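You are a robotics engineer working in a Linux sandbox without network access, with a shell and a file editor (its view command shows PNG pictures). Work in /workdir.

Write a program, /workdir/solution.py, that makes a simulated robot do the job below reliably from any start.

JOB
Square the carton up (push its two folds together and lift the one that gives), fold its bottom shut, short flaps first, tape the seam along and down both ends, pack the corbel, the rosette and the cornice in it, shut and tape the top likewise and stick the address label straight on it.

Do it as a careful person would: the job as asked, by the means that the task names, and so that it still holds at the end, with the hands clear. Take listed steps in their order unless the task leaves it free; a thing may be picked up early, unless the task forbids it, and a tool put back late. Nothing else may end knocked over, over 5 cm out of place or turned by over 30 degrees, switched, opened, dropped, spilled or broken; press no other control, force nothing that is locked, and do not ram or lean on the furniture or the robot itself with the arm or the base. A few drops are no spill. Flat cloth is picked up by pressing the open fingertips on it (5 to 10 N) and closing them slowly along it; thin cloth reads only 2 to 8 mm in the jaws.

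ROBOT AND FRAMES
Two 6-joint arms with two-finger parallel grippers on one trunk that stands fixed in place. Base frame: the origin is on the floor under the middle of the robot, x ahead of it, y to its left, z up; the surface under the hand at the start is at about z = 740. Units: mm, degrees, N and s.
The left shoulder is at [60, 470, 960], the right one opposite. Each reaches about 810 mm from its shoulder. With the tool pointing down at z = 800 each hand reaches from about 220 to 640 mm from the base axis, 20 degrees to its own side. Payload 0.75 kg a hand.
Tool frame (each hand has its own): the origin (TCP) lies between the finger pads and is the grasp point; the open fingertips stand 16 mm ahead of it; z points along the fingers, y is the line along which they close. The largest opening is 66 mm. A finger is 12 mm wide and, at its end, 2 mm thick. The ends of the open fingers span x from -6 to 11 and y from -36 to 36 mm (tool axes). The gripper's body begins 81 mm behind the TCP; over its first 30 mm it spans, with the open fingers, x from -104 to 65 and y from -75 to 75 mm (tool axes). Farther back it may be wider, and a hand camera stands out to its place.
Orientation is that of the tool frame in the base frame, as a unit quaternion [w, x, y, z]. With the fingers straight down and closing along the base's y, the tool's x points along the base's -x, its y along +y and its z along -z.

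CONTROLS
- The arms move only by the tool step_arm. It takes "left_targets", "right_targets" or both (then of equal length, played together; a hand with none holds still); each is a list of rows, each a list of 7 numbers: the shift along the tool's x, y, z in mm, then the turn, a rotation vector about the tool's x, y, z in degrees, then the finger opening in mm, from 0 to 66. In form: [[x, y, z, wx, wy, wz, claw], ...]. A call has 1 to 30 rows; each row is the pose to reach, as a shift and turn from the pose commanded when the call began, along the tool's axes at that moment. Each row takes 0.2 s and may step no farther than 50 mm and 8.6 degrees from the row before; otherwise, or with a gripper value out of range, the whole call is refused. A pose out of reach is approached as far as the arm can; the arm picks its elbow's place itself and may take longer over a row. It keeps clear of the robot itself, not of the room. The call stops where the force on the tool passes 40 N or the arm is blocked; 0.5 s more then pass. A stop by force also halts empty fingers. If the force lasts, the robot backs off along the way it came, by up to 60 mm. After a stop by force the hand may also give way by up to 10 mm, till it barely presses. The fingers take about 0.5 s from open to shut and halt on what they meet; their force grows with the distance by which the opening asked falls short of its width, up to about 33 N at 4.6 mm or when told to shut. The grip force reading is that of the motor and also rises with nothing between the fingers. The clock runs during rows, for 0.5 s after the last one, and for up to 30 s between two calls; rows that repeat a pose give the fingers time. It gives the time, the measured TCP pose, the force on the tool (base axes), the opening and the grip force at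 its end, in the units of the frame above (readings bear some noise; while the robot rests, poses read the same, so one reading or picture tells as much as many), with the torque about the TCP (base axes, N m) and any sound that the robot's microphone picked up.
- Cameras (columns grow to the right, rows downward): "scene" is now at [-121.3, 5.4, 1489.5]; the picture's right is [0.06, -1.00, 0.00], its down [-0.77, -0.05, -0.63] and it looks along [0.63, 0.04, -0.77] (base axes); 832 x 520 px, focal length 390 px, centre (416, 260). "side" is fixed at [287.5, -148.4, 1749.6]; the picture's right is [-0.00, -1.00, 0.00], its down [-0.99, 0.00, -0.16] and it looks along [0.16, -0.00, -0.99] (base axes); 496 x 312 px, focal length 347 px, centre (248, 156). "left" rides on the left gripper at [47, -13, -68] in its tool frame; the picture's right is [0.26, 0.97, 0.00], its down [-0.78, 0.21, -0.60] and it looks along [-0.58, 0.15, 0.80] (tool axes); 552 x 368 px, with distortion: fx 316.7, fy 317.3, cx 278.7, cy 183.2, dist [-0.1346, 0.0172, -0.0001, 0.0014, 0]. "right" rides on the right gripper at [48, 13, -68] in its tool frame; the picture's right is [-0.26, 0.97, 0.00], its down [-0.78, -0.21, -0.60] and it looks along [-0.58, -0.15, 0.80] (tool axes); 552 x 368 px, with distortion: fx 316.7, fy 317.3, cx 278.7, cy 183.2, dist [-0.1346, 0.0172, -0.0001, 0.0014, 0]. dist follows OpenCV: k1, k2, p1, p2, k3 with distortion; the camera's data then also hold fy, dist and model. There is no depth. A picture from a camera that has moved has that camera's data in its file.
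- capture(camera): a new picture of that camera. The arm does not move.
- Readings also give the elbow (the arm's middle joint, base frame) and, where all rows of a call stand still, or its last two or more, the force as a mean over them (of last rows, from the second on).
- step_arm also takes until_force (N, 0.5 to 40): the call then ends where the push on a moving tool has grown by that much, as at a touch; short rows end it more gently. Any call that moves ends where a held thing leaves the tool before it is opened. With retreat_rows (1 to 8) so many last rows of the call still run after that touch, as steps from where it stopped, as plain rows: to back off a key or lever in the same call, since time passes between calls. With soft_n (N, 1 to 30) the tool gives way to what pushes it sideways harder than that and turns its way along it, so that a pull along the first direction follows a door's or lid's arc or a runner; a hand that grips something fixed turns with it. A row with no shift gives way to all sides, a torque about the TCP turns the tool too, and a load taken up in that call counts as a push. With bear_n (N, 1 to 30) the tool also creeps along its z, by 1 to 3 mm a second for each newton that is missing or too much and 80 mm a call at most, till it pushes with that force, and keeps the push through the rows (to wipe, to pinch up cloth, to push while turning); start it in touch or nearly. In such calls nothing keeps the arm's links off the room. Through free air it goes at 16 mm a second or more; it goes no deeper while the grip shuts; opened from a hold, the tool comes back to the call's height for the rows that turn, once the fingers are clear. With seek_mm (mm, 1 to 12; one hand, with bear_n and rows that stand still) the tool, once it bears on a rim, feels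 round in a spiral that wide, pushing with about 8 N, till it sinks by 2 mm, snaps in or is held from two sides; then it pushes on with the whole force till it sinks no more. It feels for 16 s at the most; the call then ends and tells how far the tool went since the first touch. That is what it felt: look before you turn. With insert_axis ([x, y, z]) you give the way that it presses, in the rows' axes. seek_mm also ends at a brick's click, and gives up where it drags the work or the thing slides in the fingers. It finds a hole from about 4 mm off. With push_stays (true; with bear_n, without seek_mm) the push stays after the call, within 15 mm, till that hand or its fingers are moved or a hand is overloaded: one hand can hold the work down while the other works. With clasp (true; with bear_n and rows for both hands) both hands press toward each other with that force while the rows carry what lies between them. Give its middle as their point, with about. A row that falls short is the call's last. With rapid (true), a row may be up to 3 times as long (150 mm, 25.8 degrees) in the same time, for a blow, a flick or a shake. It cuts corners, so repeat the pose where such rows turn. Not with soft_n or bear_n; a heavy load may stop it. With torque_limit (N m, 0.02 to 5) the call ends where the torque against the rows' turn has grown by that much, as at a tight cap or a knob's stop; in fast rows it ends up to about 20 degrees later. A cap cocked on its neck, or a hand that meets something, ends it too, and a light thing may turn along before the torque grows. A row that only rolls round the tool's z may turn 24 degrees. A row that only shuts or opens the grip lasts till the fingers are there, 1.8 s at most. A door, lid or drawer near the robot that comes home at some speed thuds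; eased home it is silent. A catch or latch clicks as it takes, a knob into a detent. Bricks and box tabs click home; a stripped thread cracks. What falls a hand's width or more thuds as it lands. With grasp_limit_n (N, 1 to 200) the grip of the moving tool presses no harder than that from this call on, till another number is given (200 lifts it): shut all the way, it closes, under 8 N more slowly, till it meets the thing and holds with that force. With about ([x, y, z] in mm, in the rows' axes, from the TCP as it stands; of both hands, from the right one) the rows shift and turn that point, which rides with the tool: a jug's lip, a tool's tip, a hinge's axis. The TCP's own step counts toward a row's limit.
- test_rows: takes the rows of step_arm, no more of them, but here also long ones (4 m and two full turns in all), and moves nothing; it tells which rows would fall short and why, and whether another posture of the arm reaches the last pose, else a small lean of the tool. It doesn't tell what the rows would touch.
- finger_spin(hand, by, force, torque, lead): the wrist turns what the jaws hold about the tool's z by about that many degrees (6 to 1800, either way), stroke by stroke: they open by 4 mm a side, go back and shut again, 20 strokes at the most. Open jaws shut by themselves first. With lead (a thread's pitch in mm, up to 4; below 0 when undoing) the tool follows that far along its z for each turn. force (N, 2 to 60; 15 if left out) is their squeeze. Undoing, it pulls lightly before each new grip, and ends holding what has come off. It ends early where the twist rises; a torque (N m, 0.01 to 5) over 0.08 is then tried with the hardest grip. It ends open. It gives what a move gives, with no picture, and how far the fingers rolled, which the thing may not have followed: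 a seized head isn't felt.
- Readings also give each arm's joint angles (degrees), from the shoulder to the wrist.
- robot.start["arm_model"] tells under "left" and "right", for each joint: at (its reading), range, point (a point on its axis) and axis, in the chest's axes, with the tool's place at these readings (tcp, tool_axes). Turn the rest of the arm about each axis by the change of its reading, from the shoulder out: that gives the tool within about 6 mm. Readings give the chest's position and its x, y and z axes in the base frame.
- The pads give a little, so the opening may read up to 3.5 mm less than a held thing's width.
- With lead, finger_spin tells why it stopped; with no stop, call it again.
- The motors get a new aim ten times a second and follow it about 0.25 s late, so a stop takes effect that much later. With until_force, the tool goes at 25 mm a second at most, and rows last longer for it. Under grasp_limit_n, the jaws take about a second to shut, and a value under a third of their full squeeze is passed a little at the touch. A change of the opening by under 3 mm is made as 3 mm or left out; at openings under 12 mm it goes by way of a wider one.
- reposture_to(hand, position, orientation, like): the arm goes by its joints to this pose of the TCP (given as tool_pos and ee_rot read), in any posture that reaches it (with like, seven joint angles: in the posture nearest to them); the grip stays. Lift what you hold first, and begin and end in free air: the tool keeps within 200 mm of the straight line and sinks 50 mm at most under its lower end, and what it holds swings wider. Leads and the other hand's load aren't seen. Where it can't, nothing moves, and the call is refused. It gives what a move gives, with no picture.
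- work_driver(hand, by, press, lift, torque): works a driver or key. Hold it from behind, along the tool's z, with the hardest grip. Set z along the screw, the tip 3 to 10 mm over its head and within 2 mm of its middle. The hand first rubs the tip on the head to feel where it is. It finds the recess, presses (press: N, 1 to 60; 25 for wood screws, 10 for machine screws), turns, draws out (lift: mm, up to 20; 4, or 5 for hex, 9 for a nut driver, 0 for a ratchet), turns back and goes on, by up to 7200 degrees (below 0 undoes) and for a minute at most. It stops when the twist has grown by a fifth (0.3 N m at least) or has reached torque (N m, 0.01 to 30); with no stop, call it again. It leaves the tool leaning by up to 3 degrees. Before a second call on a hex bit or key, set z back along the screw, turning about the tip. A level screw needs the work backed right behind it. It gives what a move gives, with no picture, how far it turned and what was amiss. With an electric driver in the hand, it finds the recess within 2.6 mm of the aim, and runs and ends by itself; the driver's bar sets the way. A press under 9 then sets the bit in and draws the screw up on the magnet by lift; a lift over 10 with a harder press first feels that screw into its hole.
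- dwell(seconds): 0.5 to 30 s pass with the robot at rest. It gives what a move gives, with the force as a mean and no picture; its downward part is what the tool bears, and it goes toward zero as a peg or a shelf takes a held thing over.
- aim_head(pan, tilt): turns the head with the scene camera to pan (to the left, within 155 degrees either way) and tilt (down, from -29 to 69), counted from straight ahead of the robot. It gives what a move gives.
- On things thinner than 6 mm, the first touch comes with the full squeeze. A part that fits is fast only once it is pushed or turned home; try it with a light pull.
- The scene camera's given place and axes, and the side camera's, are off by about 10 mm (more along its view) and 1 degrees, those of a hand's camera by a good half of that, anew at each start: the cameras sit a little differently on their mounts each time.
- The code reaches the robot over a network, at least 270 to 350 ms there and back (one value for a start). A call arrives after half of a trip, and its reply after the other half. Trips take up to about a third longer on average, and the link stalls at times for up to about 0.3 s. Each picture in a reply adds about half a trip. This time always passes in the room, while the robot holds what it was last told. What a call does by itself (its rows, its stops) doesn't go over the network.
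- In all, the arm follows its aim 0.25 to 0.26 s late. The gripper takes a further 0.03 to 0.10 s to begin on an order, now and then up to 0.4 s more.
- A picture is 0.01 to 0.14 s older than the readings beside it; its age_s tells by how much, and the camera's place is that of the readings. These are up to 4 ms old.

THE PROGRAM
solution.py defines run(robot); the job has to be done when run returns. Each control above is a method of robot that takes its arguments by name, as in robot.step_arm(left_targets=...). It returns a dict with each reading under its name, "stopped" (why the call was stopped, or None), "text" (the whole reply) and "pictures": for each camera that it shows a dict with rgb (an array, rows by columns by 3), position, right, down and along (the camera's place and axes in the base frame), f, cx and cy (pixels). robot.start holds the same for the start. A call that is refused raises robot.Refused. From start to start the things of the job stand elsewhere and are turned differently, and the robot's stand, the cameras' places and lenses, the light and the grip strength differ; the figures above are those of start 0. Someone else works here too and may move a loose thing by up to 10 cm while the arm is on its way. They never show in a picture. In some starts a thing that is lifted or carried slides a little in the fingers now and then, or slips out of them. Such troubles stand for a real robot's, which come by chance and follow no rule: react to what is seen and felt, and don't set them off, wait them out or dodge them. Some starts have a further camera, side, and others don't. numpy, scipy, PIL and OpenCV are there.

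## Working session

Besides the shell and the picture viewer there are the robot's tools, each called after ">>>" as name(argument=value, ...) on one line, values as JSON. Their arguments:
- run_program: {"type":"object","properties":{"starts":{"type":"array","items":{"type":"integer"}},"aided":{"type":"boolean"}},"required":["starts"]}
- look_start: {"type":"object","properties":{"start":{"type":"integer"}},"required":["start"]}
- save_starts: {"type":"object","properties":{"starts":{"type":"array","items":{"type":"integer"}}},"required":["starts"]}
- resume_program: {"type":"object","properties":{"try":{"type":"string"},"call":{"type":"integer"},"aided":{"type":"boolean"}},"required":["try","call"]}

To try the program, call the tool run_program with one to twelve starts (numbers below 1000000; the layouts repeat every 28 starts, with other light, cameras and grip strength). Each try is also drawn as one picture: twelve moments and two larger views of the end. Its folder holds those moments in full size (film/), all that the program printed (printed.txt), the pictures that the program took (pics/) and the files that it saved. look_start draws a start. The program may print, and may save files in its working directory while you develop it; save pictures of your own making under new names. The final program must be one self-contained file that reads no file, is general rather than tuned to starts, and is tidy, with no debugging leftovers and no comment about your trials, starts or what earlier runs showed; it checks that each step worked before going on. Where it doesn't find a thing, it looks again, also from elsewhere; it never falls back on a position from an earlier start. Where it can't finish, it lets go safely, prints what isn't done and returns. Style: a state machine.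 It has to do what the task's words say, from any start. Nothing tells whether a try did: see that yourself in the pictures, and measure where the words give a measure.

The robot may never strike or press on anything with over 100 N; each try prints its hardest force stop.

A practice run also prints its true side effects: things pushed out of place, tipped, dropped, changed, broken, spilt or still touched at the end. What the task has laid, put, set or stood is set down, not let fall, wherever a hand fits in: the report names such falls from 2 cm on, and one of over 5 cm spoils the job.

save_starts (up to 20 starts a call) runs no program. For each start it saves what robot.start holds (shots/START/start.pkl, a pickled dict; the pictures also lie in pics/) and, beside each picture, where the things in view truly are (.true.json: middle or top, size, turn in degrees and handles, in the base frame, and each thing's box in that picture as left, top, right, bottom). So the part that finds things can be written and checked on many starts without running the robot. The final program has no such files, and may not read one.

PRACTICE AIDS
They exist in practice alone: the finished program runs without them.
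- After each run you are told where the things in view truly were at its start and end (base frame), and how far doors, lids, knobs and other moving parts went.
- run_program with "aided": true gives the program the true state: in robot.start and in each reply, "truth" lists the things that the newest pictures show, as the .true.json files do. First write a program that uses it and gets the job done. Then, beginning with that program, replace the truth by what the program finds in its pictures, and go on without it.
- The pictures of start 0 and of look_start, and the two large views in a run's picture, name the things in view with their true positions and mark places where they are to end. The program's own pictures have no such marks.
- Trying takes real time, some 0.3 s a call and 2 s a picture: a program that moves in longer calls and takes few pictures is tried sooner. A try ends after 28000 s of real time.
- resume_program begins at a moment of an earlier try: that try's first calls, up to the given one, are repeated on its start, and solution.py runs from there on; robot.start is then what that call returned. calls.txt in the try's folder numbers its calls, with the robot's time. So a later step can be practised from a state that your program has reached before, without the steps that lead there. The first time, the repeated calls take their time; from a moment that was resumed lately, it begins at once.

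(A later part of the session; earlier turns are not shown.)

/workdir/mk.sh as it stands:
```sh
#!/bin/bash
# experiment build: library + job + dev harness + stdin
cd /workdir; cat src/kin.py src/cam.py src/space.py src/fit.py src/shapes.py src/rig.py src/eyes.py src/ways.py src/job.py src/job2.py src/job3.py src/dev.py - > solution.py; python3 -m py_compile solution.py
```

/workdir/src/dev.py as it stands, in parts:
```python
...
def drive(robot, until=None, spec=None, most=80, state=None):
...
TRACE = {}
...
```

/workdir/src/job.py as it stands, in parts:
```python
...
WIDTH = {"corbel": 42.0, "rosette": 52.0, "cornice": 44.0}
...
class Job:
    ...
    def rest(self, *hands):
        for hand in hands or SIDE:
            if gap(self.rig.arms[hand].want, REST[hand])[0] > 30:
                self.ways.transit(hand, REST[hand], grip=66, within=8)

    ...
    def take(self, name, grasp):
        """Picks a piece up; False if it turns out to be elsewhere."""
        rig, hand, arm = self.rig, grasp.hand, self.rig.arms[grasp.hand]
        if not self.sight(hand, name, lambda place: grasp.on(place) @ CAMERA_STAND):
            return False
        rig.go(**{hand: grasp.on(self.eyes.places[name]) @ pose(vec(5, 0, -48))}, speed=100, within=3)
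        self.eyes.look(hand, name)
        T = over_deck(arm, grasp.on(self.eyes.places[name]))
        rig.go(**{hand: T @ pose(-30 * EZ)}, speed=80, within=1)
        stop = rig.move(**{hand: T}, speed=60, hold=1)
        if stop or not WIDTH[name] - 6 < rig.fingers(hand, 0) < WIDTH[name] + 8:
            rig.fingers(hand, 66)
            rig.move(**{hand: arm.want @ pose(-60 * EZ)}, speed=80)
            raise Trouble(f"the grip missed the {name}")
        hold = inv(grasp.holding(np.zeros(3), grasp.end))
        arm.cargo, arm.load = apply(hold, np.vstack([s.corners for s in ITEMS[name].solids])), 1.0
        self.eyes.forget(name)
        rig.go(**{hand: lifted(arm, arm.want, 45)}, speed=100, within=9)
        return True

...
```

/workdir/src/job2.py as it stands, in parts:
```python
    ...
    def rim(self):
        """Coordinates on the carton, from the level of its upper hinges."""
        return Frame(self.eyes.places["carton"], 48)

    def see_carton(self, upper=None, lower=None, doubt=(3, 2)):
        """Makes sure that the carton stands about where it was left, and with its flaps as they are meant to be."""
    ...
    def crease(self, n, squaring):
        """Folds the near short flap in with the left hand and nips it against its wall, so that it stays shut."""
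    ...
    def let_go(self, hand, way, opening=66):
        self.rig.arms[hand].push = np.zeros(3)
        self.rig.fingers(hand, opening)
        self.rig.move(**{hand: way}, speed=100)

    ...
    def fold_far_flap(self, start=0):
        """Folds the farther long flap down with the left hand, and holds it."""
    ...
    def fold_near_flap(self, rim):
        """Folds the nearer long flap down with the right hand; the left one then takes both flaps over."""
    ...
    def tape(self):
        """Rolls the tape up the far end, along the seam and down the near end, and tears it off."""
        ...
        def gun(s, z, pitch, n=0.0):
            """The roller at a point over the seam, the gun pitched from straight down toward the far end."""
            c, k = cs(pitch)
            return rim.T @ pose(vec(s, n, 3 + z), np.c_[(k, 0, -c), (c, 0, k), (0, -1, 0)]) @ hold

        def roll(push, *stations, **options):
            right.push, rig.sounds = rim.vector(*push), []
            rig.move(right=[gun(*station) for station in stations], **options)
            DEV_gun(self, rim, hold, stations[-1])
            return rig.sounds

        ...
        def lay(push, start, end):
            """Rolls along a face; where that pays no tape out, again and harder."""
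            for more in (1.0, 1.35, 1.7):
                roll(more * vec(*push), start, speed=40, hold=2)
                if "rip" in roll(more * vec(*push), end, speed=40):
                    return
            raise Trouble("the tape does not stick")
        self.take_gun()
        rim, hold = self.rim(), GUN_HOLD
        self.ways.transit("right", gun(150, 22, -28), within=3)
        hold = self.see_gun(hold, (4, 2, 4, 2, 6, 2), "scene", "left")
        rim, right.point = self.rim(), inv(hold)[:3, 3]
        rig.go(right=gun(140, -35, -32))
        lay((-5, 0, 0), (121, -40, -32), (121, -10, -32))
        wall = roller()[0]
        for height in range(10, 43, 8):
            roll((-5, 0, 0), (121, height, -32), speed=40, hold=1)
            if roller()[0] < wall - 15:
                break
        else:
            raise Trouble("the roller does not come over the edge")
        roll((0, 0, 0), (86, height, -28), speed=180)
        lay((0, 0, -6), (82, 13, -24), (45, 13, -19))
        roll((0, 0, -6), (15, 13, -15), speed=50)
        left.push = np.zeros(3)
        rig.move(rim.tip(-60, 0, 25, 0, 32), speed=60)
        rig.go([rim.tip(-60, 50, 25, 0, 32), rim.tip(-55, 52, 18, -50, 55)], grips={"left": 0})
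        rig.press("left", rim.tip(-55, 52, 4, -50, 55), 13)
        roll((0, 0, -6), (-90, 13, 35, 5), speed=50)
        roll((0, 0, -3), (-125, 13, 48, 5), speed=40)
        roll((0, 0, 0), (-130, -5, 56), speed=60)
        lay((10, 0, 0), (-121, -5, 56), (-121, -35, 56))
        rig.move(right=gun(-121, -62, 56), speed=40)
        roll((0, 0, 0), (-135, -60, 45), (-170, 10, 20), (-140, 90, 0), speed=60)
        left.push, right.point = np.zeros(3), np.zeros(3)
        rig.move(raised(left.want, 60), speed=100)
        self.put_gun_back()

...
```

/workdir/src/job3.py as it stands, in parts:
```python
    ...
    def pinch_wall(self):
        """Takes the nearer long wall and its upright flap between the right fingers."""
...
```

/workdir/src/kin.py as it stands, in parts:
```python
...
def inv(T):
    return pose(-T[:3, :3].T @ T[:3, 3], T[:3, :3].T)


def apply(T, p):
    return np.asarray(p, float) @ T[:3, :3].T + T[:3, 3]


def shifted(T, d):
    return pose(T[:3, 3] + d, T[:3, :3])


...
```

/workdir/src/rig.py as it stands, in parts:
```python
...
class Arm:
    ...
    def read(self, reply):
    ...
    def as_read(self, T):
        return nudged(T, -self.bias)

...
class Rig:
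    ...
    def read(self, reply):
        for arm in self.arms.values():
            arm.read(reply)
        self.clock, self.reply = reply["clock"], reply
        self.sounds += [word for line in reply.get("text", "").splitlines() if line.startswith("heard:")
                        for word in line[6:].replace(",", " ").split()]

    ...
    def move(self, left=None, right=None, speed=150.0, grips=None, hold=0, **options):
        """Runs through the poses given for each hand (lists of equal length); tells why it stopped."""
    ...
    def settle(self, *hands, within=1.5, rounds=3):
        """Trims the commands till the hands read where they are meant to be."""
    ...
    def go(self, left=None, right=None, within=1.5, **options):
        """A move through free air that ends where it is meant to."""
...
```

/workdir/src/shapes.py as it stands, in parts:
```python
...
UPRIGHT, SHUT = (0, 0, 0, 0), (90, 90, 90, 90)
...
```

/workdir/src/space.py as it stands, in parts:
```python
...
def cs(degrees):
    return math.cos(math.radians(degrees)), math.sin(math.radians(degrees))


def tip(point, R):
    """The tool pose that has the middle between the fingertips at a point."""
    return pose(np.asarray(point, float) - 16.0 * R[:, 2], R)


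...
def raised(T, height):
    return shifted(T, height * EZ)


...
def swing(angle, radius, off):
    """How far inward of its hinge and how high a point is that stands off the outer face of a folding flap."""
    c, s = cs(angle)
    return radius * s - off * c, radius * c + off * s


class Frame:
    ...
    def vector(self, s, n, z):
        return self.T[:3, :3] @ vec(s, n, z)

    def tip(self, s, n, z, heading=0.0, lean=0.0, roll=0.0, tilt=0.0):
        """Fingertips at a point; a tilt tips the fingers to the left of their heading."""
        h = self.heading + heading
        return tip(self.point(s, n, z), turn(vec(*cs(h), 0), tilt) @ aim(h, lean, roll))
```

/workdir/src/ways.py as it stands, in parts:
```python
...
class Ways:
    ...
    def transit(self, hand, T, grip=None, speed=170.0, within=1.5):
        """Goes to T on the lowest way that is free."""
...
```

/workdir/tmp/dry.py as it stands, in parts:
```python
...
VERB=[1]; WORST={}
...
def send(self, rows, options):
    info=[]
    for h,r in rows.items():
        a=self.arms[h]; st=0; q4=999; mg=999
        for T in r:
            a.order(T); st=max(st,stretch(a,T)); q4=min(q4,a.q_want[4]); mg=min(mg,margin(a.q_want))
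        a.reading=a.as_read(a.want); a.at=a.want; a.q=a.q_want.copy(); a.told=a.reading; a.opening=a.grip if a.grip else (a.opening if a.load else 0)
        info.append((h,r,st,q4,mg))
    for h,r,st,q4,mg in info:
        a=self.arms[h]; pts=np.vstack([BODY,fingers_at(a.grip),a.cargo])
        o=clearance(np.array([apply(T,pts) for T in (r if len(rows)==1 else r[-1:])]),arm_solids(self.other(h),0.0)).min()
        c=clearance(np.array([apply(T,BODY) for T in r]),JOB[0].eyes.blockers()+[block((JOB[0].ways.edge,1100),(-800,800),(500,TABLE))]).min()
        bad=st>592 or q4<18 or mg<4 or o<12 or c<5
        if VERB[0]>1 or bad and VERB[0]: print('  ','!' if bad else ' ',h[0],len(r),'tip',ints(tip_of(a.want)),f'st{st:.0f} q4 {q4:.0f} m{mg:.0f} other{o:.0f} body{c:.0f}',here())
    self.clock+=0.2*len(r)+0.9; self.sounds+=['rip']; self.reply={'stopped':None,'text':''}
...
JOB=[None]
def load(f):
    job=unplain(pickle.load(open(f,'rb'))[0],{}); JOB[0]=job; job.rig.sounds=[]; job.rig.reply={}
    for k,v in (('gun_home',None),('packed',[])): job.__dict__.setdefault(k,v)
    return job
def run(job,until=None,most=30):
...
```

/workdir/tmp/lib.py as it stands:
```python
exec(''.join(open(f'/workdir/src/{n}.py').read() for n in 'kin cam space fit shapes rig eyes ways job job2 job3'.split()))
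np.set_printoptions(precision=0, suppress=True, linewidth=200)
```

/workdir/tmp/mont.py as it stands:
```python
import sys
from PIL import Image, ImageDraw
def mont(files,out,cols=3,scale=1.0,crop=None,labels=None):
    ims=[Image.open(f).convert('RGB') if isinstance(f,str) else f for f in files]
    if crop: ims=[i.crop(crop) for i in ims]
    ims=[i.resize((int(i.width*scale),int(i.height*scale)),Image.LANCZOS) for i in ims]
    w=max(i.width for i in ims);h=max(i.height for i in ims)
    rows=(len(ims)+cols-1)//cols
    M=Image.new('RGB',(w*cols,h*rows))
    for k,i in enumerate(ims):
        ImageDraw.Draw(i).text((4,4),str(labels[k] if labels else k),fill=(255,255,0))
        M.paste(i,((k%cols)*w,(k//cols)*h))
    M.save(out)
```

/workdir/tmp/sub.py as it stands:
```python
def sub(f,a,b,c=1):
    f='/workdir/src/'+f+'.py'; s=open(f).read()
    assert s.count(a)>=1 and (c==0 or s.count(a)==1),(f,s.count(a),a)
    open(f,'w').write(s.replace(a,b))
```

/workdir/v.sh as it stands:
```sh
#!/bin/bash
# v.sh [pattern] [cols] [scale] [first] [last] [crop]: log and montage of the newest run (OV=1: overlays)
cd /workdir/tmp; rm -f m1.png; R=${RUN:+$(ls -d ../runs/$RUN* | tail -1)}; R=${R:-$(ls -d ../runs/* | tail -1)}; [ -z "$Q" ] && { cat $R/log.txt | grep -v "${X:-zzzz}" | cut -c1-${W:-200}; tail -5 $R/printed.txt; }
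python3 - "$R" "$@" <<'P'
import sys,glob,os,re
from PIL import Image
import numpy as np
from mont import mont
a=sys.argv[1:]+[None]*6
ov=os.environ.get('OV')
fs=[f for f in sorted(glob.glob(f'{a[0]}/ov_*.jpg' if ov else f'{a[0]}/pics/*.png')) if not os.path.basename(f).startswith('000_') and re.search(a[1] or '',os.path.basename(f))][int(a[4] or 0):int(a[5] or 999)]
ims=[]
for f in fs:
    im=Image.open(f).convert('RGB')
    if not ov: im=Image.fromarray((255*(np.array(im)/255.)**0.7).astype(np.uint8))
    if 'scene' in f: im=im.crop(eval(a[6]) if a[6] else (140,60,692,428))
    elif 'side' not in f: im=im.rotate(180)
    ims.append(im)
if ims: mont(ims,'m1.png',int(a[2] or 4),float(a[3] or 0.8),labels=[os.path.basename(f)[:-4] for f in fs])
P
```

View /workdir/tmp/m1.png

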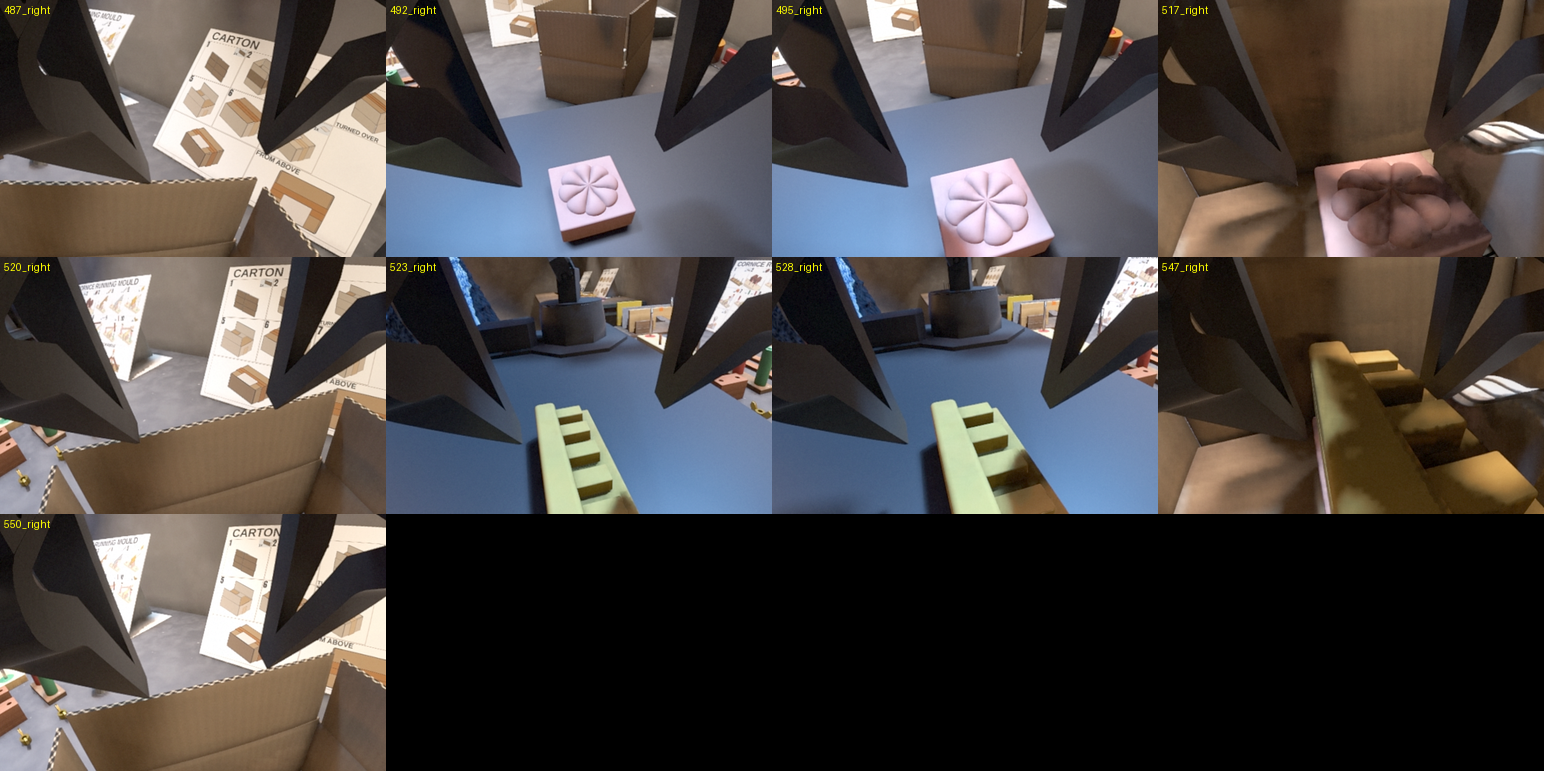

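```bash
cd /workdir && cat >> src/job3.py <<'E'

    # Shutting the top

    def hold_far_end(self):
        """Folds the far short flap in with the right hand, and holds it down beside the seam."""
        rig, right = self.rig, self.right

        def folding(angle, radius, off):
            inward, z = swing(angle, radius, off)
            return self.rim().tip(105 - inward + 5, -30, z - 4)
        self.ways.transit("right", folding(0, 105, 22), grip=0, within=4)
        rig.go(right=folding(0, 56, 22), speed=80)
        for angles in ((0, 15, 30), (45, 60), (75, 90, 103)):
            c, s = cs(min(angles[-1], 90))
            right.push = 3.5 * self.rim().vector(-c, 0, -s)
            rig.move(right=[folding(angle, 46, 3) for angle in angles], speed=60)

    def fold_top(self):
        self.pinch_wall()
        retreat = self.crease(15, 1)
        self.let_go("right", self.rim().tip(0, -76.5, 110), 50)
        self.hold_far_end()
        self.let_go("left", retreat)
        self.see_carton((90, 100, 0, 0), SHUT)
        self.fold_far_flap()
        self.let_go("right", [raised(self.right.want, 50), self.rim().tip(60, -40, 95)], 0)
        self.rig.go(right=self.rim().tip(60, -70, 95), grips={"right": 50}, speed=80)
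        self.fold_near_flap(self.rim())
        self.rest("right")
        self.see_carton(SHUT, SHUT, (5, 3))
        return "tape_top"

    def tape_top(self):
        self.tape()
        self.rest()
        self.see_carton(doubt=(8, 4))
        return "take_label"
E
python3 - <<'E'
exec(open('tmp/sub.py').read())
sub('job','''        stop = rig.move(**{hand: T}, speed=60, hold=1)
        if stop or not WIDTH''','''        stop = rig.move(**{hand: T}, speed=60, hold=1) or (inv(arm.at) @ T)[2, 3] > 7
        if not stop:
            rig.settle(hand, within=3, rounds=2)
        if stop or not WIDTH''')
E
cat > tmp/w5.py <<'E'
exec(open('/workdir/tmp/dry.py').read())
job=load('/workdir/runs/062_start17/mark_0493.pkl'); VERB[0]=2
run(job)
E
python3 tmp/w5.py
```

```text
     r 18 tip (325 -180 955) st468 q4 47 m51 other329 body80 fold_top:1844 pinch_wall:1785
     r 2 tip (325 -180 925) st437 q4 69 m54 other401 body84 fold_top:1844 pinch_wall:1787
     r 6 tip (325 -180 830) st424 q4 53 m51 other413 body6 fold_top:1844 pinch_wall:1788
     l 27 tip (246 9 897) st528 q4 56 m45 other72 body71 fold_top:1845 crease:1534
     l 1 tip (259 -2 877) st481 q4 55 m43 other55 body54 fold_top:1845 crease:1535
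     l 8 tip (303 -40 861) st528 q4 56 m32 other32 body21 fold_top:1845 crease:1539
     r 8 tip (325 -180 830) st400 q4 53 m51 other28 body6 fold_top:1845 crease:1539
   ! l 6 tip (315 -50 830) st537 q4 58 m27 other19 body-1 fold_top:1845 crease:1539
     r 6 tip (325 -180 830) st400 q4 53 m51 other20 body6 fold_top:1845 crease:1539
   ! l 3 tip (313 -48 805) st535 q4 54 m25 other24 body-1 fold_top:1845 crease:1541
     r 3 tip (325 -180 830) st400 q4 53 m51 other20 body6 fold_top:1845 crease:1541
     r 6 tip (325 -180 950) st441 q4 56 m52 other21 body9 fold_top:1846 let_go:1548
     r 7 tip (455 -232 941) st504 q4 74 m46 other48 body101 fold_top:1847 hold_far_end:1836
     r 4 tip (455 -232 892) st496 q4 70 m46 other119 body52 fold_top:1847 hold_far_end:1837
     r 6 tip (423 -204 877) st479 q4 67 m46 other80 body37 fold_top:1847 hold_far_end:1841
     r 4 tip (409 -193 861) st466 q4 64 m46 other58 body21 fold_top:1847 hold_far_end:1841
     r 5 tip (404 -188 828) st458 q4 58 m43 other43 body10 fold_top:1847 hold_far_end:1841
   ! l 10 tip (249 7 910) st538 q4 54 m25 other48 body-0 fold_top:1848 let_go:1548
     l 16 tip (297 36 929) st486 q4 54 m49 other118 body82 fold_top:1850 fold_far_flap:1569
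     l 16 tip (344 70 930) st460 q4 36 m53 other122 body86 fold_top:1850 fold_far_flap:1569
     l 4 tip (402 -1 895) st490 q4 36 m41 other75 body28 fold_top:1850 fold_far_flap:1571
     l 7 tip (368 -40 885) st504 q4 39 m37 other57 body23 fold_top:1850 fold_far_flap:1575
     l 4 tip (354 -56 868) st509 q4 41 m34 other53 body23 fold_top:1850 fold_far_flap:1575
     l 4 tip (348 -63 843) st510 q4 38 m31 other48 body13 fold_top:1850 fold_far_flap:1575
     l 3 tip (348 -63 843) st509 q4 38 m31 other48 body13 fold_top:1850 fold_far_flap:1577
     r 6 tip (394 -192 935) st473 q4 61 m45 other22 body15 fold_top:1851 let_go:1548
     r 2 tip (374 -215 935) st459 q4 72 m53 other31 body95 fold_top:1852
     r 3 tip (380 -209 892) st443 q4 65 m54 other36 body52 fold_top:1853 fold_near_flap:1586
     r 4 tip (402 -183 884) st467 q4 66 m48 other19 body45 fold_top:1853 fold_near_flap:1590
     r 4 tip (415 -169 867) st481 q4 67 m43 other20 body32 fold_top:1853 fold_near_flap:1590
     r 4 tip (420 -162 843) st483 q4 64 m40 other29 body24 fold_top:1853 fold_near_flap:1590
     r 3 tip (420 -162 843) st483 q4 64 m40 other45 body24 fold_top:1853 fold_near_flap:1592
     l 2 tip (340 -72 858) st516 q4 40 m31 other43 body16 fold_top:1853 fold_near_flap:1594
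     l 1 tip (330 -83 855) st522 q4 42 m30 other43 body16 fold_top:1853 fold_near_flap:1595
     l 1 tip (330 -83 845) st521 q4 41 m29 other38 body14 fold_top:1853 fold_near_flap:1596
     l 2 tip (330 -83 845) st521 q4 41 m29 other38 body14 fold_top:1853 fold_near_flap:1596
     r 3 tip (443 -182 903) st504 q4 67 m41 other34 body44 fold_top:1853 fold_near_flap:1598
     r 18 tip (330 -490 1030) st557 q4 78 m29 other52 body89 fold_top:1854 rest:1204
== fold_top 76s
     r 19 tip (346 -487 1030) st408 q4 78 m38 other219 body253 tape_top:1859 tape:1684 take_gun:1631 sight:1269
     r 18 tip (358 -483 856) st414 q4 52 m8 other197 body128 tape_top:1859 tape:1684 take_gun:1631 sight:1269
     r 4 tip (358 -483 781) st314 q4 37 m8 other183 body63 tape_top:1859 tape:1684 take_gun:1635
     r 3 tip (358 -483 746) st301 q4 30 m9 other183 body29 tape_top:1859 tape:1684 take_gun:1636
     r 11 tip (413 -469 868) st376 q4 33 m5 other167 body63 tape_top:1859 tape:1684 take_gun:1641
   ! r 11 tip (405 -471 971) st498 q4 63 m3 other178 body131 tape_top:1859 tape:1684 take_gun:1644
   ! r 25 tip (486 -347 976) st515 q4 88 m3 other60 body183 tape_top:1859 tape:1686
     r 24 tip (589 -282 1014) st499 q4 58 m40 other43 body163 tape_top:1859 tape:1686
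     r 3 tip (589 -282 948) st477 q4 56 m42 other173 body116 tape_top:1859 tape:1689
     r 5 tip (575 -270 943) st463 q4 54 m43 other154 body111 tape_top:1859 tape:1690
     r 4 tip (575 -270 973) st461 q4 54 m45 other156 body118 tape_top:1859 tape:1690
     r 4 tip (575 -270 993) st467 q4 56 m47 other155 body141 tape_top:1859 tape:1693
     r 2 tip (575 -270 1001) st469 q4 57 m49 other154 body153 tape_top:1859 tape:1693
     r 2 tip (575 -270 1009) st472 q4 58 m49 other154 body160 tape_top:1859 tape:1693
     r 2 tip (575 -270 1017) st474 q4 59 m50 other149 body161 tape_top:1859 tape:1693
     r 2 tip (575 -270 1025) st477 q4 59 m50 other150 body167 tape_top:1859 tape:1693
TROUBLE the roller does not come over the edge ['tape_top:1859', 'tape:1697']
```

```bash
cd /workdir && grep -h "want" runs/058*/log.txt runs/057*/log.txt | cut -c1-150; cat tmp/run041.py 2>/dev/null | tail -30; python3 - <<'E'
import json,glob
for i in range(28):
    f=glob.glob(f'/workdir/shots/{i}/pics/*scene*.true.json') or glob.glob(f'/workdir/shots/{i}/*scene*.true.json')
    t=json.load(open(f[0])); t=t if isinstance(t,list) else t.get('things',t)
    l=[a for a in t if a['name']=='address label']
    print(i,l and [round(x) for x in l[0]['centre'][:2]+[l[0]['yaw']]],end='; ')
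E
```

```text
   281 want(121 -35 -32) true(124 3 -37) read(119 -2 -35) psi-30 hold(-198 33 -13)(3 -44 -7) op22.1 ['rip'] c(427 -83 864) y141.0 
   283 want(121 0 -32) true(120 6 4) read(114 -2 4) psi-30 hold(-197 36 -12)(1 -44 -7) op22.1 ['rip'] c(427 -83 864) y141.0 
   285 want(121 22 -32) true(100 8 27) read(91 2 32) psi-32 hold(-198 33 -13)(3 -44 -8) op22.1 [] c(427 -83 864) y141.0 
   287 want(103 20 -28) true(114 2 16) read(104 -1 21) psi-25 hold(-199 33 -13)(4 -43 -9) op22.1 [] c(427 -83 864) y141.0 
   289 want(103 13 -25) true(124 -6 -13) read(116 -13 -10) psi-20 hold(-199 32 -12)(0 -44 -7) op22.1 [] c(427 -83 864) y141.0 
   291 want(65 13 -21) true(124 -8 -17) read(110 -17 -14) psi-11 hold(-198 33 -13)(-1 -45 -8) op22.4 ['rip'] c(427 -83 864) y141.0 
   293 want(15 13 -15) true(126 -27 -15) read(89 -17 -12) psi6 hold(-200 33 -13)(4 -40 -17) op25.3 [] c(427 -83 864) y141.0 
   303 want(-90 13 35 5) true(-81 -2 11) read(-97 1 3) psi37 hold(-201 29 -15)(1 -42 -9) op21.8 [] c(350 -1 864) y149.0 t
   305 want(-125 13 48 5) true(-127 1 13) read(-131 6 8) psi46 hold(-200 28 -15)(3 -42 -6) op21.8 ['snap'] c(350 -1 864) y149.0 t
   307 want(-130 -5 56) true(-124 2 11) read(-129 9 6) psi56 hold(-202 29 -15)(3 -41 -6) op21.8 [] c(350 -1 864) y149.0 t
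   309 want(-121 -5 56) true(-74 0 16) read(-76 9 11) psi60 hold(-201 29 -15)(3 -41 -6) op21.8 [] c(350 -1 864) y149.0 t
   311 want(-121 -35 56) true(-66 1 11) read(-70 10 4) psi64 hold(-202 29 -16)(2 -41 -7) op21.8 [] c(350 -1 864) y149.0 t
   313 want(-121 -5 56) true(-55 -4 26) read(-56 5 21) psi62 hold(-202 28 -15)(3 -40 -5) op21.8 [] c(350 -1 864) y149.0 t
   315 want(-121 -35 56) true(-53 -2 11) read(-53 7 7) psi64 hold(-201 29 -15)(3 -40 -5) op21.8 [] c(350 -1 864) y149.0 t
   317 want(-121 -5 56) true(-41 -5 33) read(-41 4 30) psi64 hold(-202 28 -15)(2 -40 -5) op21.8 [] c(350 -1 864) y149.0 t
   319 want(-121 -35 56) true(-38 -5 12) read(-39 5 7) psi65 hold(-201 28 -15)(3 -40 -6) op21.8 [] c(350 -1 864) y149.0 t
def run(robot):
    rig,x=resume(robot,'039','side'); L,R=rig.left,rig.right
    dry=type(robot).__name__=='Fake'; K,h=stood2(rig); G=[x['G']]; Z=175; say(K[:3,3],h)
    def kv(*a): return K[:3,:3]@vec(*a)
    def gun(take=False):
        if dry: return
        Gw,e=gun_true(rig,R.at@inv(G[0])); g=inv(Gw)@R.at; k=inv(K)@Gw
        say('   roller',k[:3,3],'read',(inv(K)@R.at@inv(G[0]))[:3,3],'psi',round(math.degrees(math.atan2(k[0,0],-k[2,0]))),'axis',k[:3,2].round(2).tolist(),'slip',rotvec(G[0][:3,:3].T@g[:3,:3]),'op',R.opening,'M',(K[:3,:3].T@R.moment).round(2).tolist())
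    def gp(s,z,psi,n=0):
        c,sn=cs(psi); a=vec(sn,0,-c); b=vec(c,0,sn)
        return K@pose(vec(s,n,z),np.c_[a,b,np.cross(a,b)])@G[0]
    L.push=vec(0,0,-15); rig.move(L.want,hold=1)
    rig.move(right=gp(-90,Z+13,35,5),speed=50); show(rig,'top',('scene',)); gun()
    R.push=kv(0,0,-3); rig.move(right=gp(-125,Z+13,48,5),speed=40); show(rig,'off',('scene',)); gun()
    R.push=kv(0,0,0); rig.move(right=gp(-130,Z-5,56),speed=60); show(rig,'by',('scene',)); gun()
    R.push=kv(10,0,0); rig.move(right=gp(-121,Z-5,56),speed=60,hold=1); show(rig,'wall',('scene',)); gun()
    for z in (25,45,62):
        rig.move(right=gp(-121,Z-z,56),speed=30); show(rig,'down',('scene',)); gun()
    R.push=kv(0,0,0); rig.move(right=gp(-135,Z-60,45),speed=60); rig.move(right=gp(-170,Z+10,20),speed=60); show(rig,'up',('scene',)); gun()
    rig.move(right=gp(-140,Z+110,0),speed=60); show(rig,'cut',('scene',)); gun()
    rig.go(right=gp(100,Z+110,-20)); show(rig,'away',('scene',)); gun()
    mark(rig,'taped',K=K,h=h,G=G[0],T=x['T'])
0 [635, -415, -90]; 1 [685, -365, -90]; 2 [631, -391, -93]; 3 [589, -370, -94]; 4 [614, -449, -93]; 5 [617, -387, -74]; 6 [585, -365, -90]; 7 [566, -309, -89]; 8 [667, -334, -96]; 9 [630, -376, -83]; 10 [585, -365, -90]; 11 [585, -365, -90]; 12 [585, -365, -90]; 13 [585, -365, -90]; 14 [702, -372, -94]; 15 [635, -365, -90]; 16 [615, -380, -101]; 17 [627, -389, -93]; 18 [571, -373, -91]; 19 [643, -368, -90]; 20 [644, -379, -97]; 21 [617, -372, -101]; 22 [712, -310, -97]; 23 [635, -365, -90]; 24 [585, -365, -90]; 25 [585, -365, -90]; 26 [635, -365, -90]; 27 [670, -378, -98]; 
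```

```bash
cd /workdir && python3 - <<'E'
exec(open('tmp/sub.py').read())
sub('job2','''        rig.go(right=gun(140, -35, -32))
        lay((-5, 0, 0), (121, -40, -32), (121, -10, -32))''','''        rig.go(right=gun(140, -25, -30))
        lay((-5, 0, 0), (121, -27, -30), (121, -3, -30))''')
sub('job2','''        roll((0, 0, 0), (-130, -5, 56), speed=60)
        lay((10, 0, 0), (-121, -5, 56), (-121, -35, 56))
''','''        roll((0, 0, 0), (-136, -18, 56), speed=60)
        rig.settle("right", within=4, rounds=2)
        lay((10, 0, 0), (-121, -18, 56), (-121, -43, 56))
''')
sub('job2','rig.move(right=gun(-121, -62, 56), speed=40)','roll((10, 0, 0), (-121, -62, 56), speed=40)')
s=open('tmp/dry.py').read()
s=s.replace("a.reading=a.as_read(a.want); a.at=a.want;","a.reading=a.as_read(a.want); a.at=a.want if not(a.push@JOB[0].rim().vector(1,0,0)<-4.9 and a.load==3 and apply(inv(JOB[0].rim().T)@a.want,a.point)[2]>20) else shifted(a.want,JOB[0].rim().vector(-25,0,0));")
s=s.replace("def load(f):","Rig.settle=lambda *a,**k:None\ndef load(f):")
open('tmp/dry.py','w').write(s)
E
python3 tmp/w5.py | tail -32;  ./mk.sh <<'E'
def run(robot):
    TRACE['fold_top']=('scene',)
    drive(robot)
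E
```

```text
     r 24 tip (589 -282 1014) st499 q4 58 m40 other43 body163 tape_top:1860 tape:1686
     r 2 tip (585 -279 963) st474 q4 55 m45 other173 body131 tape_top:1860 tape:1689
     r 5 tip (571 -266 961) st461 q4 53 m46 other157 body124 tape_top:1860 tape:1690
     r 3 tip (571 -266 985) st459 q4 53 m48 other159 body130 tape_top:1860 tape:1690
     r 3 tip (575 -270 993) st467 q4 56 m48 other155 body142 tape_top:1860 tape:1693
     r 2 tip (575 -270 1001) st469 q4 57 m49 other154 body153 tape_top:1860 tape:1693
     r 2 tip (541 -240 1010) st454 q4 50 m53 other129 body148 tape_top:1860 tape:1698
     r 4 tip (530 -230 1013) st435 q4 46 m58 other123 body155 tape_top:1860 tape:1699
     r 7 tip (491 -197 1021) st426 q4 37 m60 other90 body158 tape_top:1860 tape:1699
     r 5 tip (460 -169 1027) st403 q4 30 m67 other62 body169 tape_top:1860 tape:1700
     l 2 tip (330 -83 865) st524 q4 42 m30 other73 body49 tape_top:1860 tape:1702
   ! l 12 tip (368 -48 858) st513 q4 15 m33 other91 body28 tape_top:1860 tape:1703
     l 1 tip (368 -48 844) st457 q4 33 m32 other139 body24 tape_top:1860 tape:1704
     l 2 tip (368 -48 844) st457 q4 33 m32 other139 body24 tape_top:1860 tape:1704
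   ! r 28 tip (264 9 1026) st449 q4 17 m56 other15 body164 tape_top:1860 tape:1705
     r 10 tip (210 56 1004) st495 q4 61 m42 other16 body143 tape_top:1860 tape:1706
     r 5 tip (184 72 955) st510 q4 74 m32 other23 body85 tape_top:1860 tape:1707
     r 4 tip (195 62 955) st505 q4 77 m33 other32 body85 tape_top:1860 tape:1709
     r 4 tip (195 62 930) st498 q4 76 m31 other34 body60 tape_top:1860 tape:1709
     r 3 tip (195 62 911) st496 q4 75 m29 other27 body41 tape_top:1860 tape:1710
     r 26 tip (307 -36 1119) st491 q4 41 m31 other19 body49 tape_top:1860 tape:1711
     l 3 tip (368 -48 904) st461 q4 33 m35 other73 body29 tape_top:1860 tape:1713
     r 22 tip (420 -180 1092) st499 q4 44 m52 other21 body286 tape_top:1860 tape:1714 put_gun_back:1720
     r 22 tip (440 -360 1037) st513 q4 75 m25 other37 body255 tape_top:1860 tape:1714 put_gun_back:1720
   ! r 20 tip (405 -471 971) st524 q4 102 m3 other145 body171 tape_top:1860 tape:1714 put_gun_back:1720
   ! r 11 tip (413 -469 868) st490 q4 58 m3 other271 body124 tape_top:1860 tape:1714 put_gun_back:1721
     r 16 tip (358 -483 746) st369 q4 30 m6 other289 body61 tape_top:1860 tape:1714 put_gun_back:1723
     r 4 tip (358 -483 856) st320 q4 35 m8 other291 body61 tape_top:1860 tape:1714 put_gun_back:1726
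     l 23 tip (330 400 1030) st495 q4 35 m42 other251 body78 tape_top:1861 rest:1204
     r 19 tip (345 -487 1030) st414 q4 57 m8 other637 body137 tape_top:1861 rest:1204
     r 18 tip (330 -490 1030) st404 q4 78 m39 other631 body253 tape_top:1861 rest:1204
== tape_top 115s
```

>>> resume_program(try="runs/062_start17", call=493, aided=true)

```text
start 17: the program ran to its end; ended at 1069 s after 75 calls; force stops 2, the hardest at 40 N; side effects: sample carton left top is still touched; sample carton back top is still touched; sample carton front top is still touched; picture: runs/063_start17/film.png
truly, at the start (base frame, mm): carton middle [397.0, -106.0, 742.0], turned -80.0 degrees; corbel middle [592.0, 59.0, 765.0], turned -117.0 degrees; carton inside top [355.0, -113.0, 818.0], turned -80.0 degrees; rosette middle [294.0, 133.0, 751.0], turned -31.0 degrees; cornice middle [418.0, 132.0, 757.0], turned 150.0 degrees; address label middle [627.0, -389.0, 815.0], turned -93.0 degrees; carton back bottom flap middle [339.0, -269.0, 751.0], turned to 0.0 degrees (shut 90.0, open 0.0); carton back wall middle [424.0, -253.0, 751.0], turned to 178.0 degrees (shut 90.0, open 0.0); carton front bottom flap middle [312.0, -121.0, 742.0], turned to 0.0 degrees (shut 90.0, open 0.0); carton left bottom flap middle [310.0, -91.0, 748.0], turned to 0.0 degrees (shut 90.0, open 0.0); carton left wall middle [391.0, -76.0, 748.0], turned to 2.0 degrees (shut 90.0, open 0.0); carton back top flap middle [509.0, -238.0, 751.0], turned to 0.0 degrees (shut 90.0, open 0.0); carton front top flap middle [482.0, -90.0, 742.0], turned to 0.0 degrees (shut 90.0, open 0.0); carton left top flap middle [472.0, -61.0, 748.0], turned to 0.0 degrees (shut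 90.0, open 0.0); brass wing nut middle [320.0, 228.0, 750.0], turned -90.0 degrees; red tape gun middle [404.0, -468.0, 769.0], turned 8.0 degrees
truly, at the end (base frame, mm): carton middle [389.0, -216.0, 790.0], turned 165.0 degrees; corbel middle [453.0, -141.0, 772.0], turned 69.0 degrees; carton inside top [410.0, -142.0, 748.0], turned 165.0 degrees; rosette middle [403.0, -117.0, 756.0], turned -106.0 degrees; cornice middle [398.0, -137.0, 784.0], turned 74.0 degrees; address label middle [627.0, -389.0, 815.0], turned -93.0 degrees; carton front top flap middle [390.0, -215.0, 876.0], turned to 2.5 degrees (shut 90.0, open 0.0); carton back top flap middle [421.0, -79.0, 874.0], turned to 20.4 degrees (shut 90.0, open 0.0); carton left top flap middle [474.0, -161.0, 843.0], turned to 76.3 degrees (shut 90.0, open 0.0); carton back wall middle [424.0, -66.0, 790.0], turned to 92.2 degrees (shut 90.0, open 0.0); carton right top flap middle [341.0, -122.0, 829.0], turned to 97.8 degrees (shut 90.0, open 0.0); carton left wall middle [510.0, -169.0, 790.0], turned to 87.8 degrees (shut 90.0, open 0.0); carton front bottom flap middle [399.0, -179.0, 742.0], turned to 90.1 degrees (shut 90.0, open 0.0); carton left bottom flap middle [473.0, -161.0, 745.0], turned to 89.7 degrees (shut 90.0, open 0.0); carton right wall middle [304.0, -113.0, 790.0], turned to 87.8 degrees (shut 90.0, open 0.0); carton back bottom flap middle [414.0, -103.0, 742.0], turned to 90.0 degrees (shut 90.0, open 0.0)
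truly, parts that move: carton back bottom flap turns from 90 (shut) to 0 (open) degrees: 0 at the start, 0 to 90.1 on the way, 90 at the end; carton back wall turns from 90 (shut) to 0 (open) degrees: 178 at the start, 92.2 to 178 on the way, 92.2 at the end; carton front bottom flap turns from 90 (shut) to 0 (open) degrees: 0 at the start, 0 to 90.2 on the way, 90.1 at the end; carton left bottom flap turns from 90 (shut) to 0 (open) degrees: 0 at the start, 0 to 89.9 on the way, 89.7 at the end; carton left wall turns from 90 (shut) to 0 (open) degrees: 2 at the start, 2 to 87.8 on the way, 87.8 at the end; carton back top flap turns from 90 (shut) to 0 (open) degrees: 0 at the start, -1.5 to 20.6 on the way, 20.4 at the end; carton front top flap turns from 90 (shut) to 0 (open) degrees: 0 at the start, 0 to 2.6 on the way, 2.5 at the end; carton left top flap turns from 90 (shut) to 0 (open) degrees: 0 at the start, 0 to 105.8 on the way, 76.3 at the end
```

```bash
cd /workdir && sed -i 's/b\[90[^]]*\] //' runs/063*/log.txt; W=170 ./v.sh scene 6 0.8 4 28 "(250,60,620,400)"
```

```text
resumed /workdir/runs/062_start17/mark_0493.pkl
  496 r carton NO q0.45 n22 at(375 -123 792) h-41 tw(2 0 -1 0 0 -1) err(-4 5 2) -1 c(332 -188 790) y140.0 t90 L=87 t[0 -0 0 -1] 
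   498 pinch_wall:1788  r w(0 -76 85) e(0 -1 0) F(1 2 4) c(332 -188 790) y140.0 t90 L=87 t[0 -0 0 -1] 
   500 pinch_wall:1789  r w(0 -76 -10) e(-1 1 0) F(0 2 4) c(332 -188 790) y140.0 t90 L=87 t[0 -0 0 -1] 
   502 pinch_wall:1790 op2.6 r w(0 -76 -10) e(-1 1 -2) F(0 3 6) c(332 -188 790) y140.0 t90 L=87 t[0 -0 0 -1] 
   507 crease:1535  l w(-167 15 37) e(1 0 -1) F(-9 6 0) c(332 -188 790) y140.0 t90 L=87 t[0 -0 0 -1] 
   509 crease:1539  l w(-109 15 22) e(2 5 -2) F(-17 7 2) r w(0 -76 -10) e(2 0 -2) F(1 -2 3) c(334 -190 790) y139.0 t90 L=87 t[0 43 0 -1] 
   511 crease:1539  l w(-93 15 -10) e(2 5 0) F(-11 5 6) r w(0 -76 -10) e(2 0 -2) F(2 -3 4) c(334 -190 790) y139.0 t90 L=87? t[0 92 0 -1] 
   513 crease:1541  l w(-96 15 -35) e(4 5 0) F(-1 0 5) r w(0 -76 -10) e(2 0 -2) F(0 -3 4) c(334 -190 790) y139.0 t90 L=87? t[0 124 0 -1] 
   515 crease:1542 op16.6 l w(-96 15 -35) e(1 6 -4) F(-6 4 6) c(334 -190 790) y139.0 t90 L=87? t[0 160 0 -1] 
   517 let_go:1547 op50.2 r w(0 -76 -10) e(-2 0 -2) F(0 1 2) c(334 -190 790) y139.0 t90 L=87? t[0 160 0 -1] 
   519 let_go:1548  r w(0 -76 110) e(-2 1 2) F(0 1 -6) c(334 -190 790) y139.0 t90 L=87? t[0 160 0 -1] 
   522 hold_far_end:1838  r w(132 -30 52) e(-1 1 1) F(2 2 4) c(334 -190 790) y139.0 t90 L=87 t[1 160 0 -1] 
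   524 hold_far_end:1842  r w(90 -30 37) e(-1 0 0) F(6 11 1) c(320 -192 790) y134.0 t90 L=87 t[41 161 0 -1] 
   526 hold_far_end:1842  r w(72 -30 22) e(3 0 -2) F(4 4 6) c(320 -192 790) y134.0 t90 L=87 t[66 161 0 -1] 
   528 hold_far_end:1842  r w(65 -30 -11) e(3 0 -3) F(3 2 8) c(320 -192 790) y134.0 t90 L=87 t[106 161 0 -1] 
   530 let_go:1547 op65.6 l w(-96 15 -35) e(1 3 -4) F(2 0 4) c(320 -192 790) y134.0 t90 L=87 t[106 130 0 -1] 
   532 let_go:1548  l w(-180 15 70) e(2 3 0) F(12 -6 0) c(320 -192 790) y134.0 t90 L=87 t[106 98 0 -1] 
  533 s carton ok q0.79 n78 at(372 -131 792) h-46 tw(-4 -11 0 0 0 -5) err(-1 6 2) 0 c(320 -192 790) y134.0 t90 L=87 t[106 98 0 -1] 
  536 l carton NO q0.39 n34 at(372 -131 792) h-46 tw(0 2 -2 0 1 -1) err(-1 6 2) 0 c(320 -192 790) y134.0 t90 L=87 t[106 98 0 -1] 
   538 fold_far_flap:1571  l w(-60 110 55) e(1 1 3) F(-11 2 0) c(320 -192 790) y134.0 t90 L=87 t[106 98 0 -1] 
   541 fold_far_flap:1575  l w(-60 57 45) e(7 19 6) F(-14 11 7) c(322 -204 790) y139.0 t90 L=87 t[105 98 0 9] 
   543 fold_far_flap:1575  l w(-60 36 29) e(14 43 15) F(-15 14 18) c(324 -207 790) y140.0 t90 L=87 t[104 98 0 10] 
   545 fold_far_flap:1575  l w(-60 27 3) e(12 46 6) F(-6 10 18) c(324 -215 790) y145.0 t90 L=88 t[104 98 1 9] 
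   547 fold_far_flap:1577  l w(-60 27 3) e(11 46 5) F(-15 14 29) c(324 -215 790) y145.0 t90 L=88 t[104 98 1 9] 
   549 let_go:1547 op0.0 r w(64 -17 -11) e(4 -3 -3) F(3 -4 12) c(324 -216 790) y145.0 t90 L=88 t[104 98 1 9] 
   551 let_go:1548  r w(60 -40 95) e(-3 0 -2) F(0 8 -2) c(324 -216 790) y145.0 t90 L=88 t[63 98 1 11] 
   553 fold_top:1853  r w(60 -70 95) e(-4 1 -1) F(0 11 0) c(324 -216 790) y145.0 t90 L=88 t[63 98 1 11] 
   556 fold_near_flap:1586  r w(60 -62 52) e(-1 -2 0) F(1 -3 8) c(324 -216 790) y145.0 t90 L=88 t[63 98 1 11] 
   558 fold_near_flap:1590  r w(60 -28 45) e(16 -11 2) F(4 -35 16) c(348 -215 790) y152.0 t90 L=88 t[63 98 1 11] 
   STOP 559 ['stopped in row 4 (right hand): the force on the tool passed its limit at 40 N (the readings are'] fold_top:1854 fold_near_flap:1590
   560 fold_near_flap:1590  r w(88 -22 29) e(0 0 0) F(2 2 1) c(368 -214 790) y158.0 t90 L=88 t[64 98 1 10] 
   562 fold_near_flap:1590  r w(60 0 3) e(31 -8 24) F(6 -17 28) c(382 -204 790) y159.0 t90 L=88 t[65 98 1 11] 
   564 fold_near_flap:1592  r w(60 0 3) e(29 -8 11) F(6 -14 26) c(383 -203 790) y159.0 t90 L=88 t[75 98 2 12] 
   566 fold_near_flap:1594  l w(-60 15 18) e(13 63 13) F(2 11 -1) c(383 -203 790) y159.0 t90 L=88 t[76 98 2 20] 
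   STOP 567 ['stopped in row 1 (left hand): the force on the tool passed its limit at 40 N (the readings are '] fold_top:1854 fold_near_flap:1595
   568 fold_near_flap:1595  l w(-47 89 32) e(0 0 0) F(10 -3 4) c(389 -216 790) y165.0 t90 L=88 t[76 98 2 20] 
TROUBLE Trouble('a move was stopped: stopped in row 1 (left hand): the force on the tool passed its limit at 40 N (the readings are from after the stop); the commanded po
bias scene [  3.6  -4.3 -13.7   0.   -0.2  -0.7] left [-0.9 -1.3  3.5  0.3 -2.4 -3.8] right [ 1.5  0.   1.4 -1.  -1.1  4.7] cpu 3
```

View /workdir/tmp/m1.png

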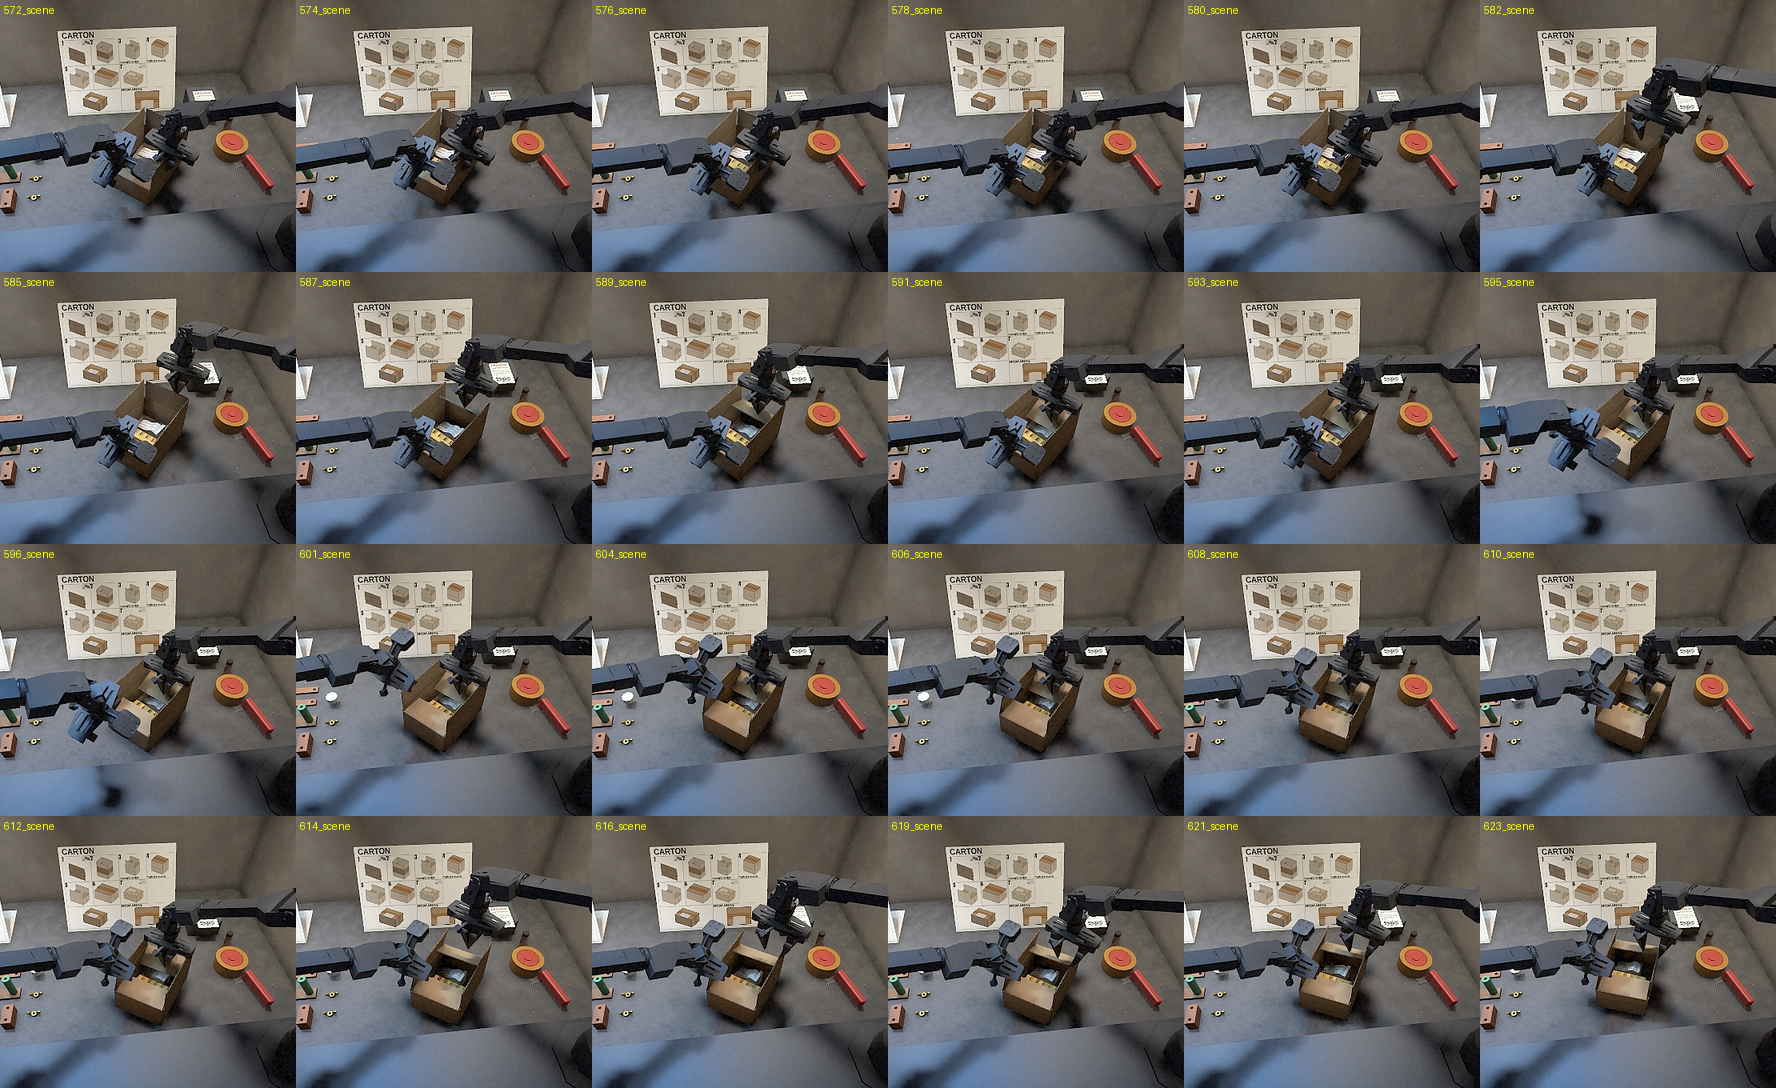

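```bash
cd /workdir && Q=1 ./v.sh scene 3 3.2 17 23 "(370,120,550,300)"
```

```text
(no output)
```

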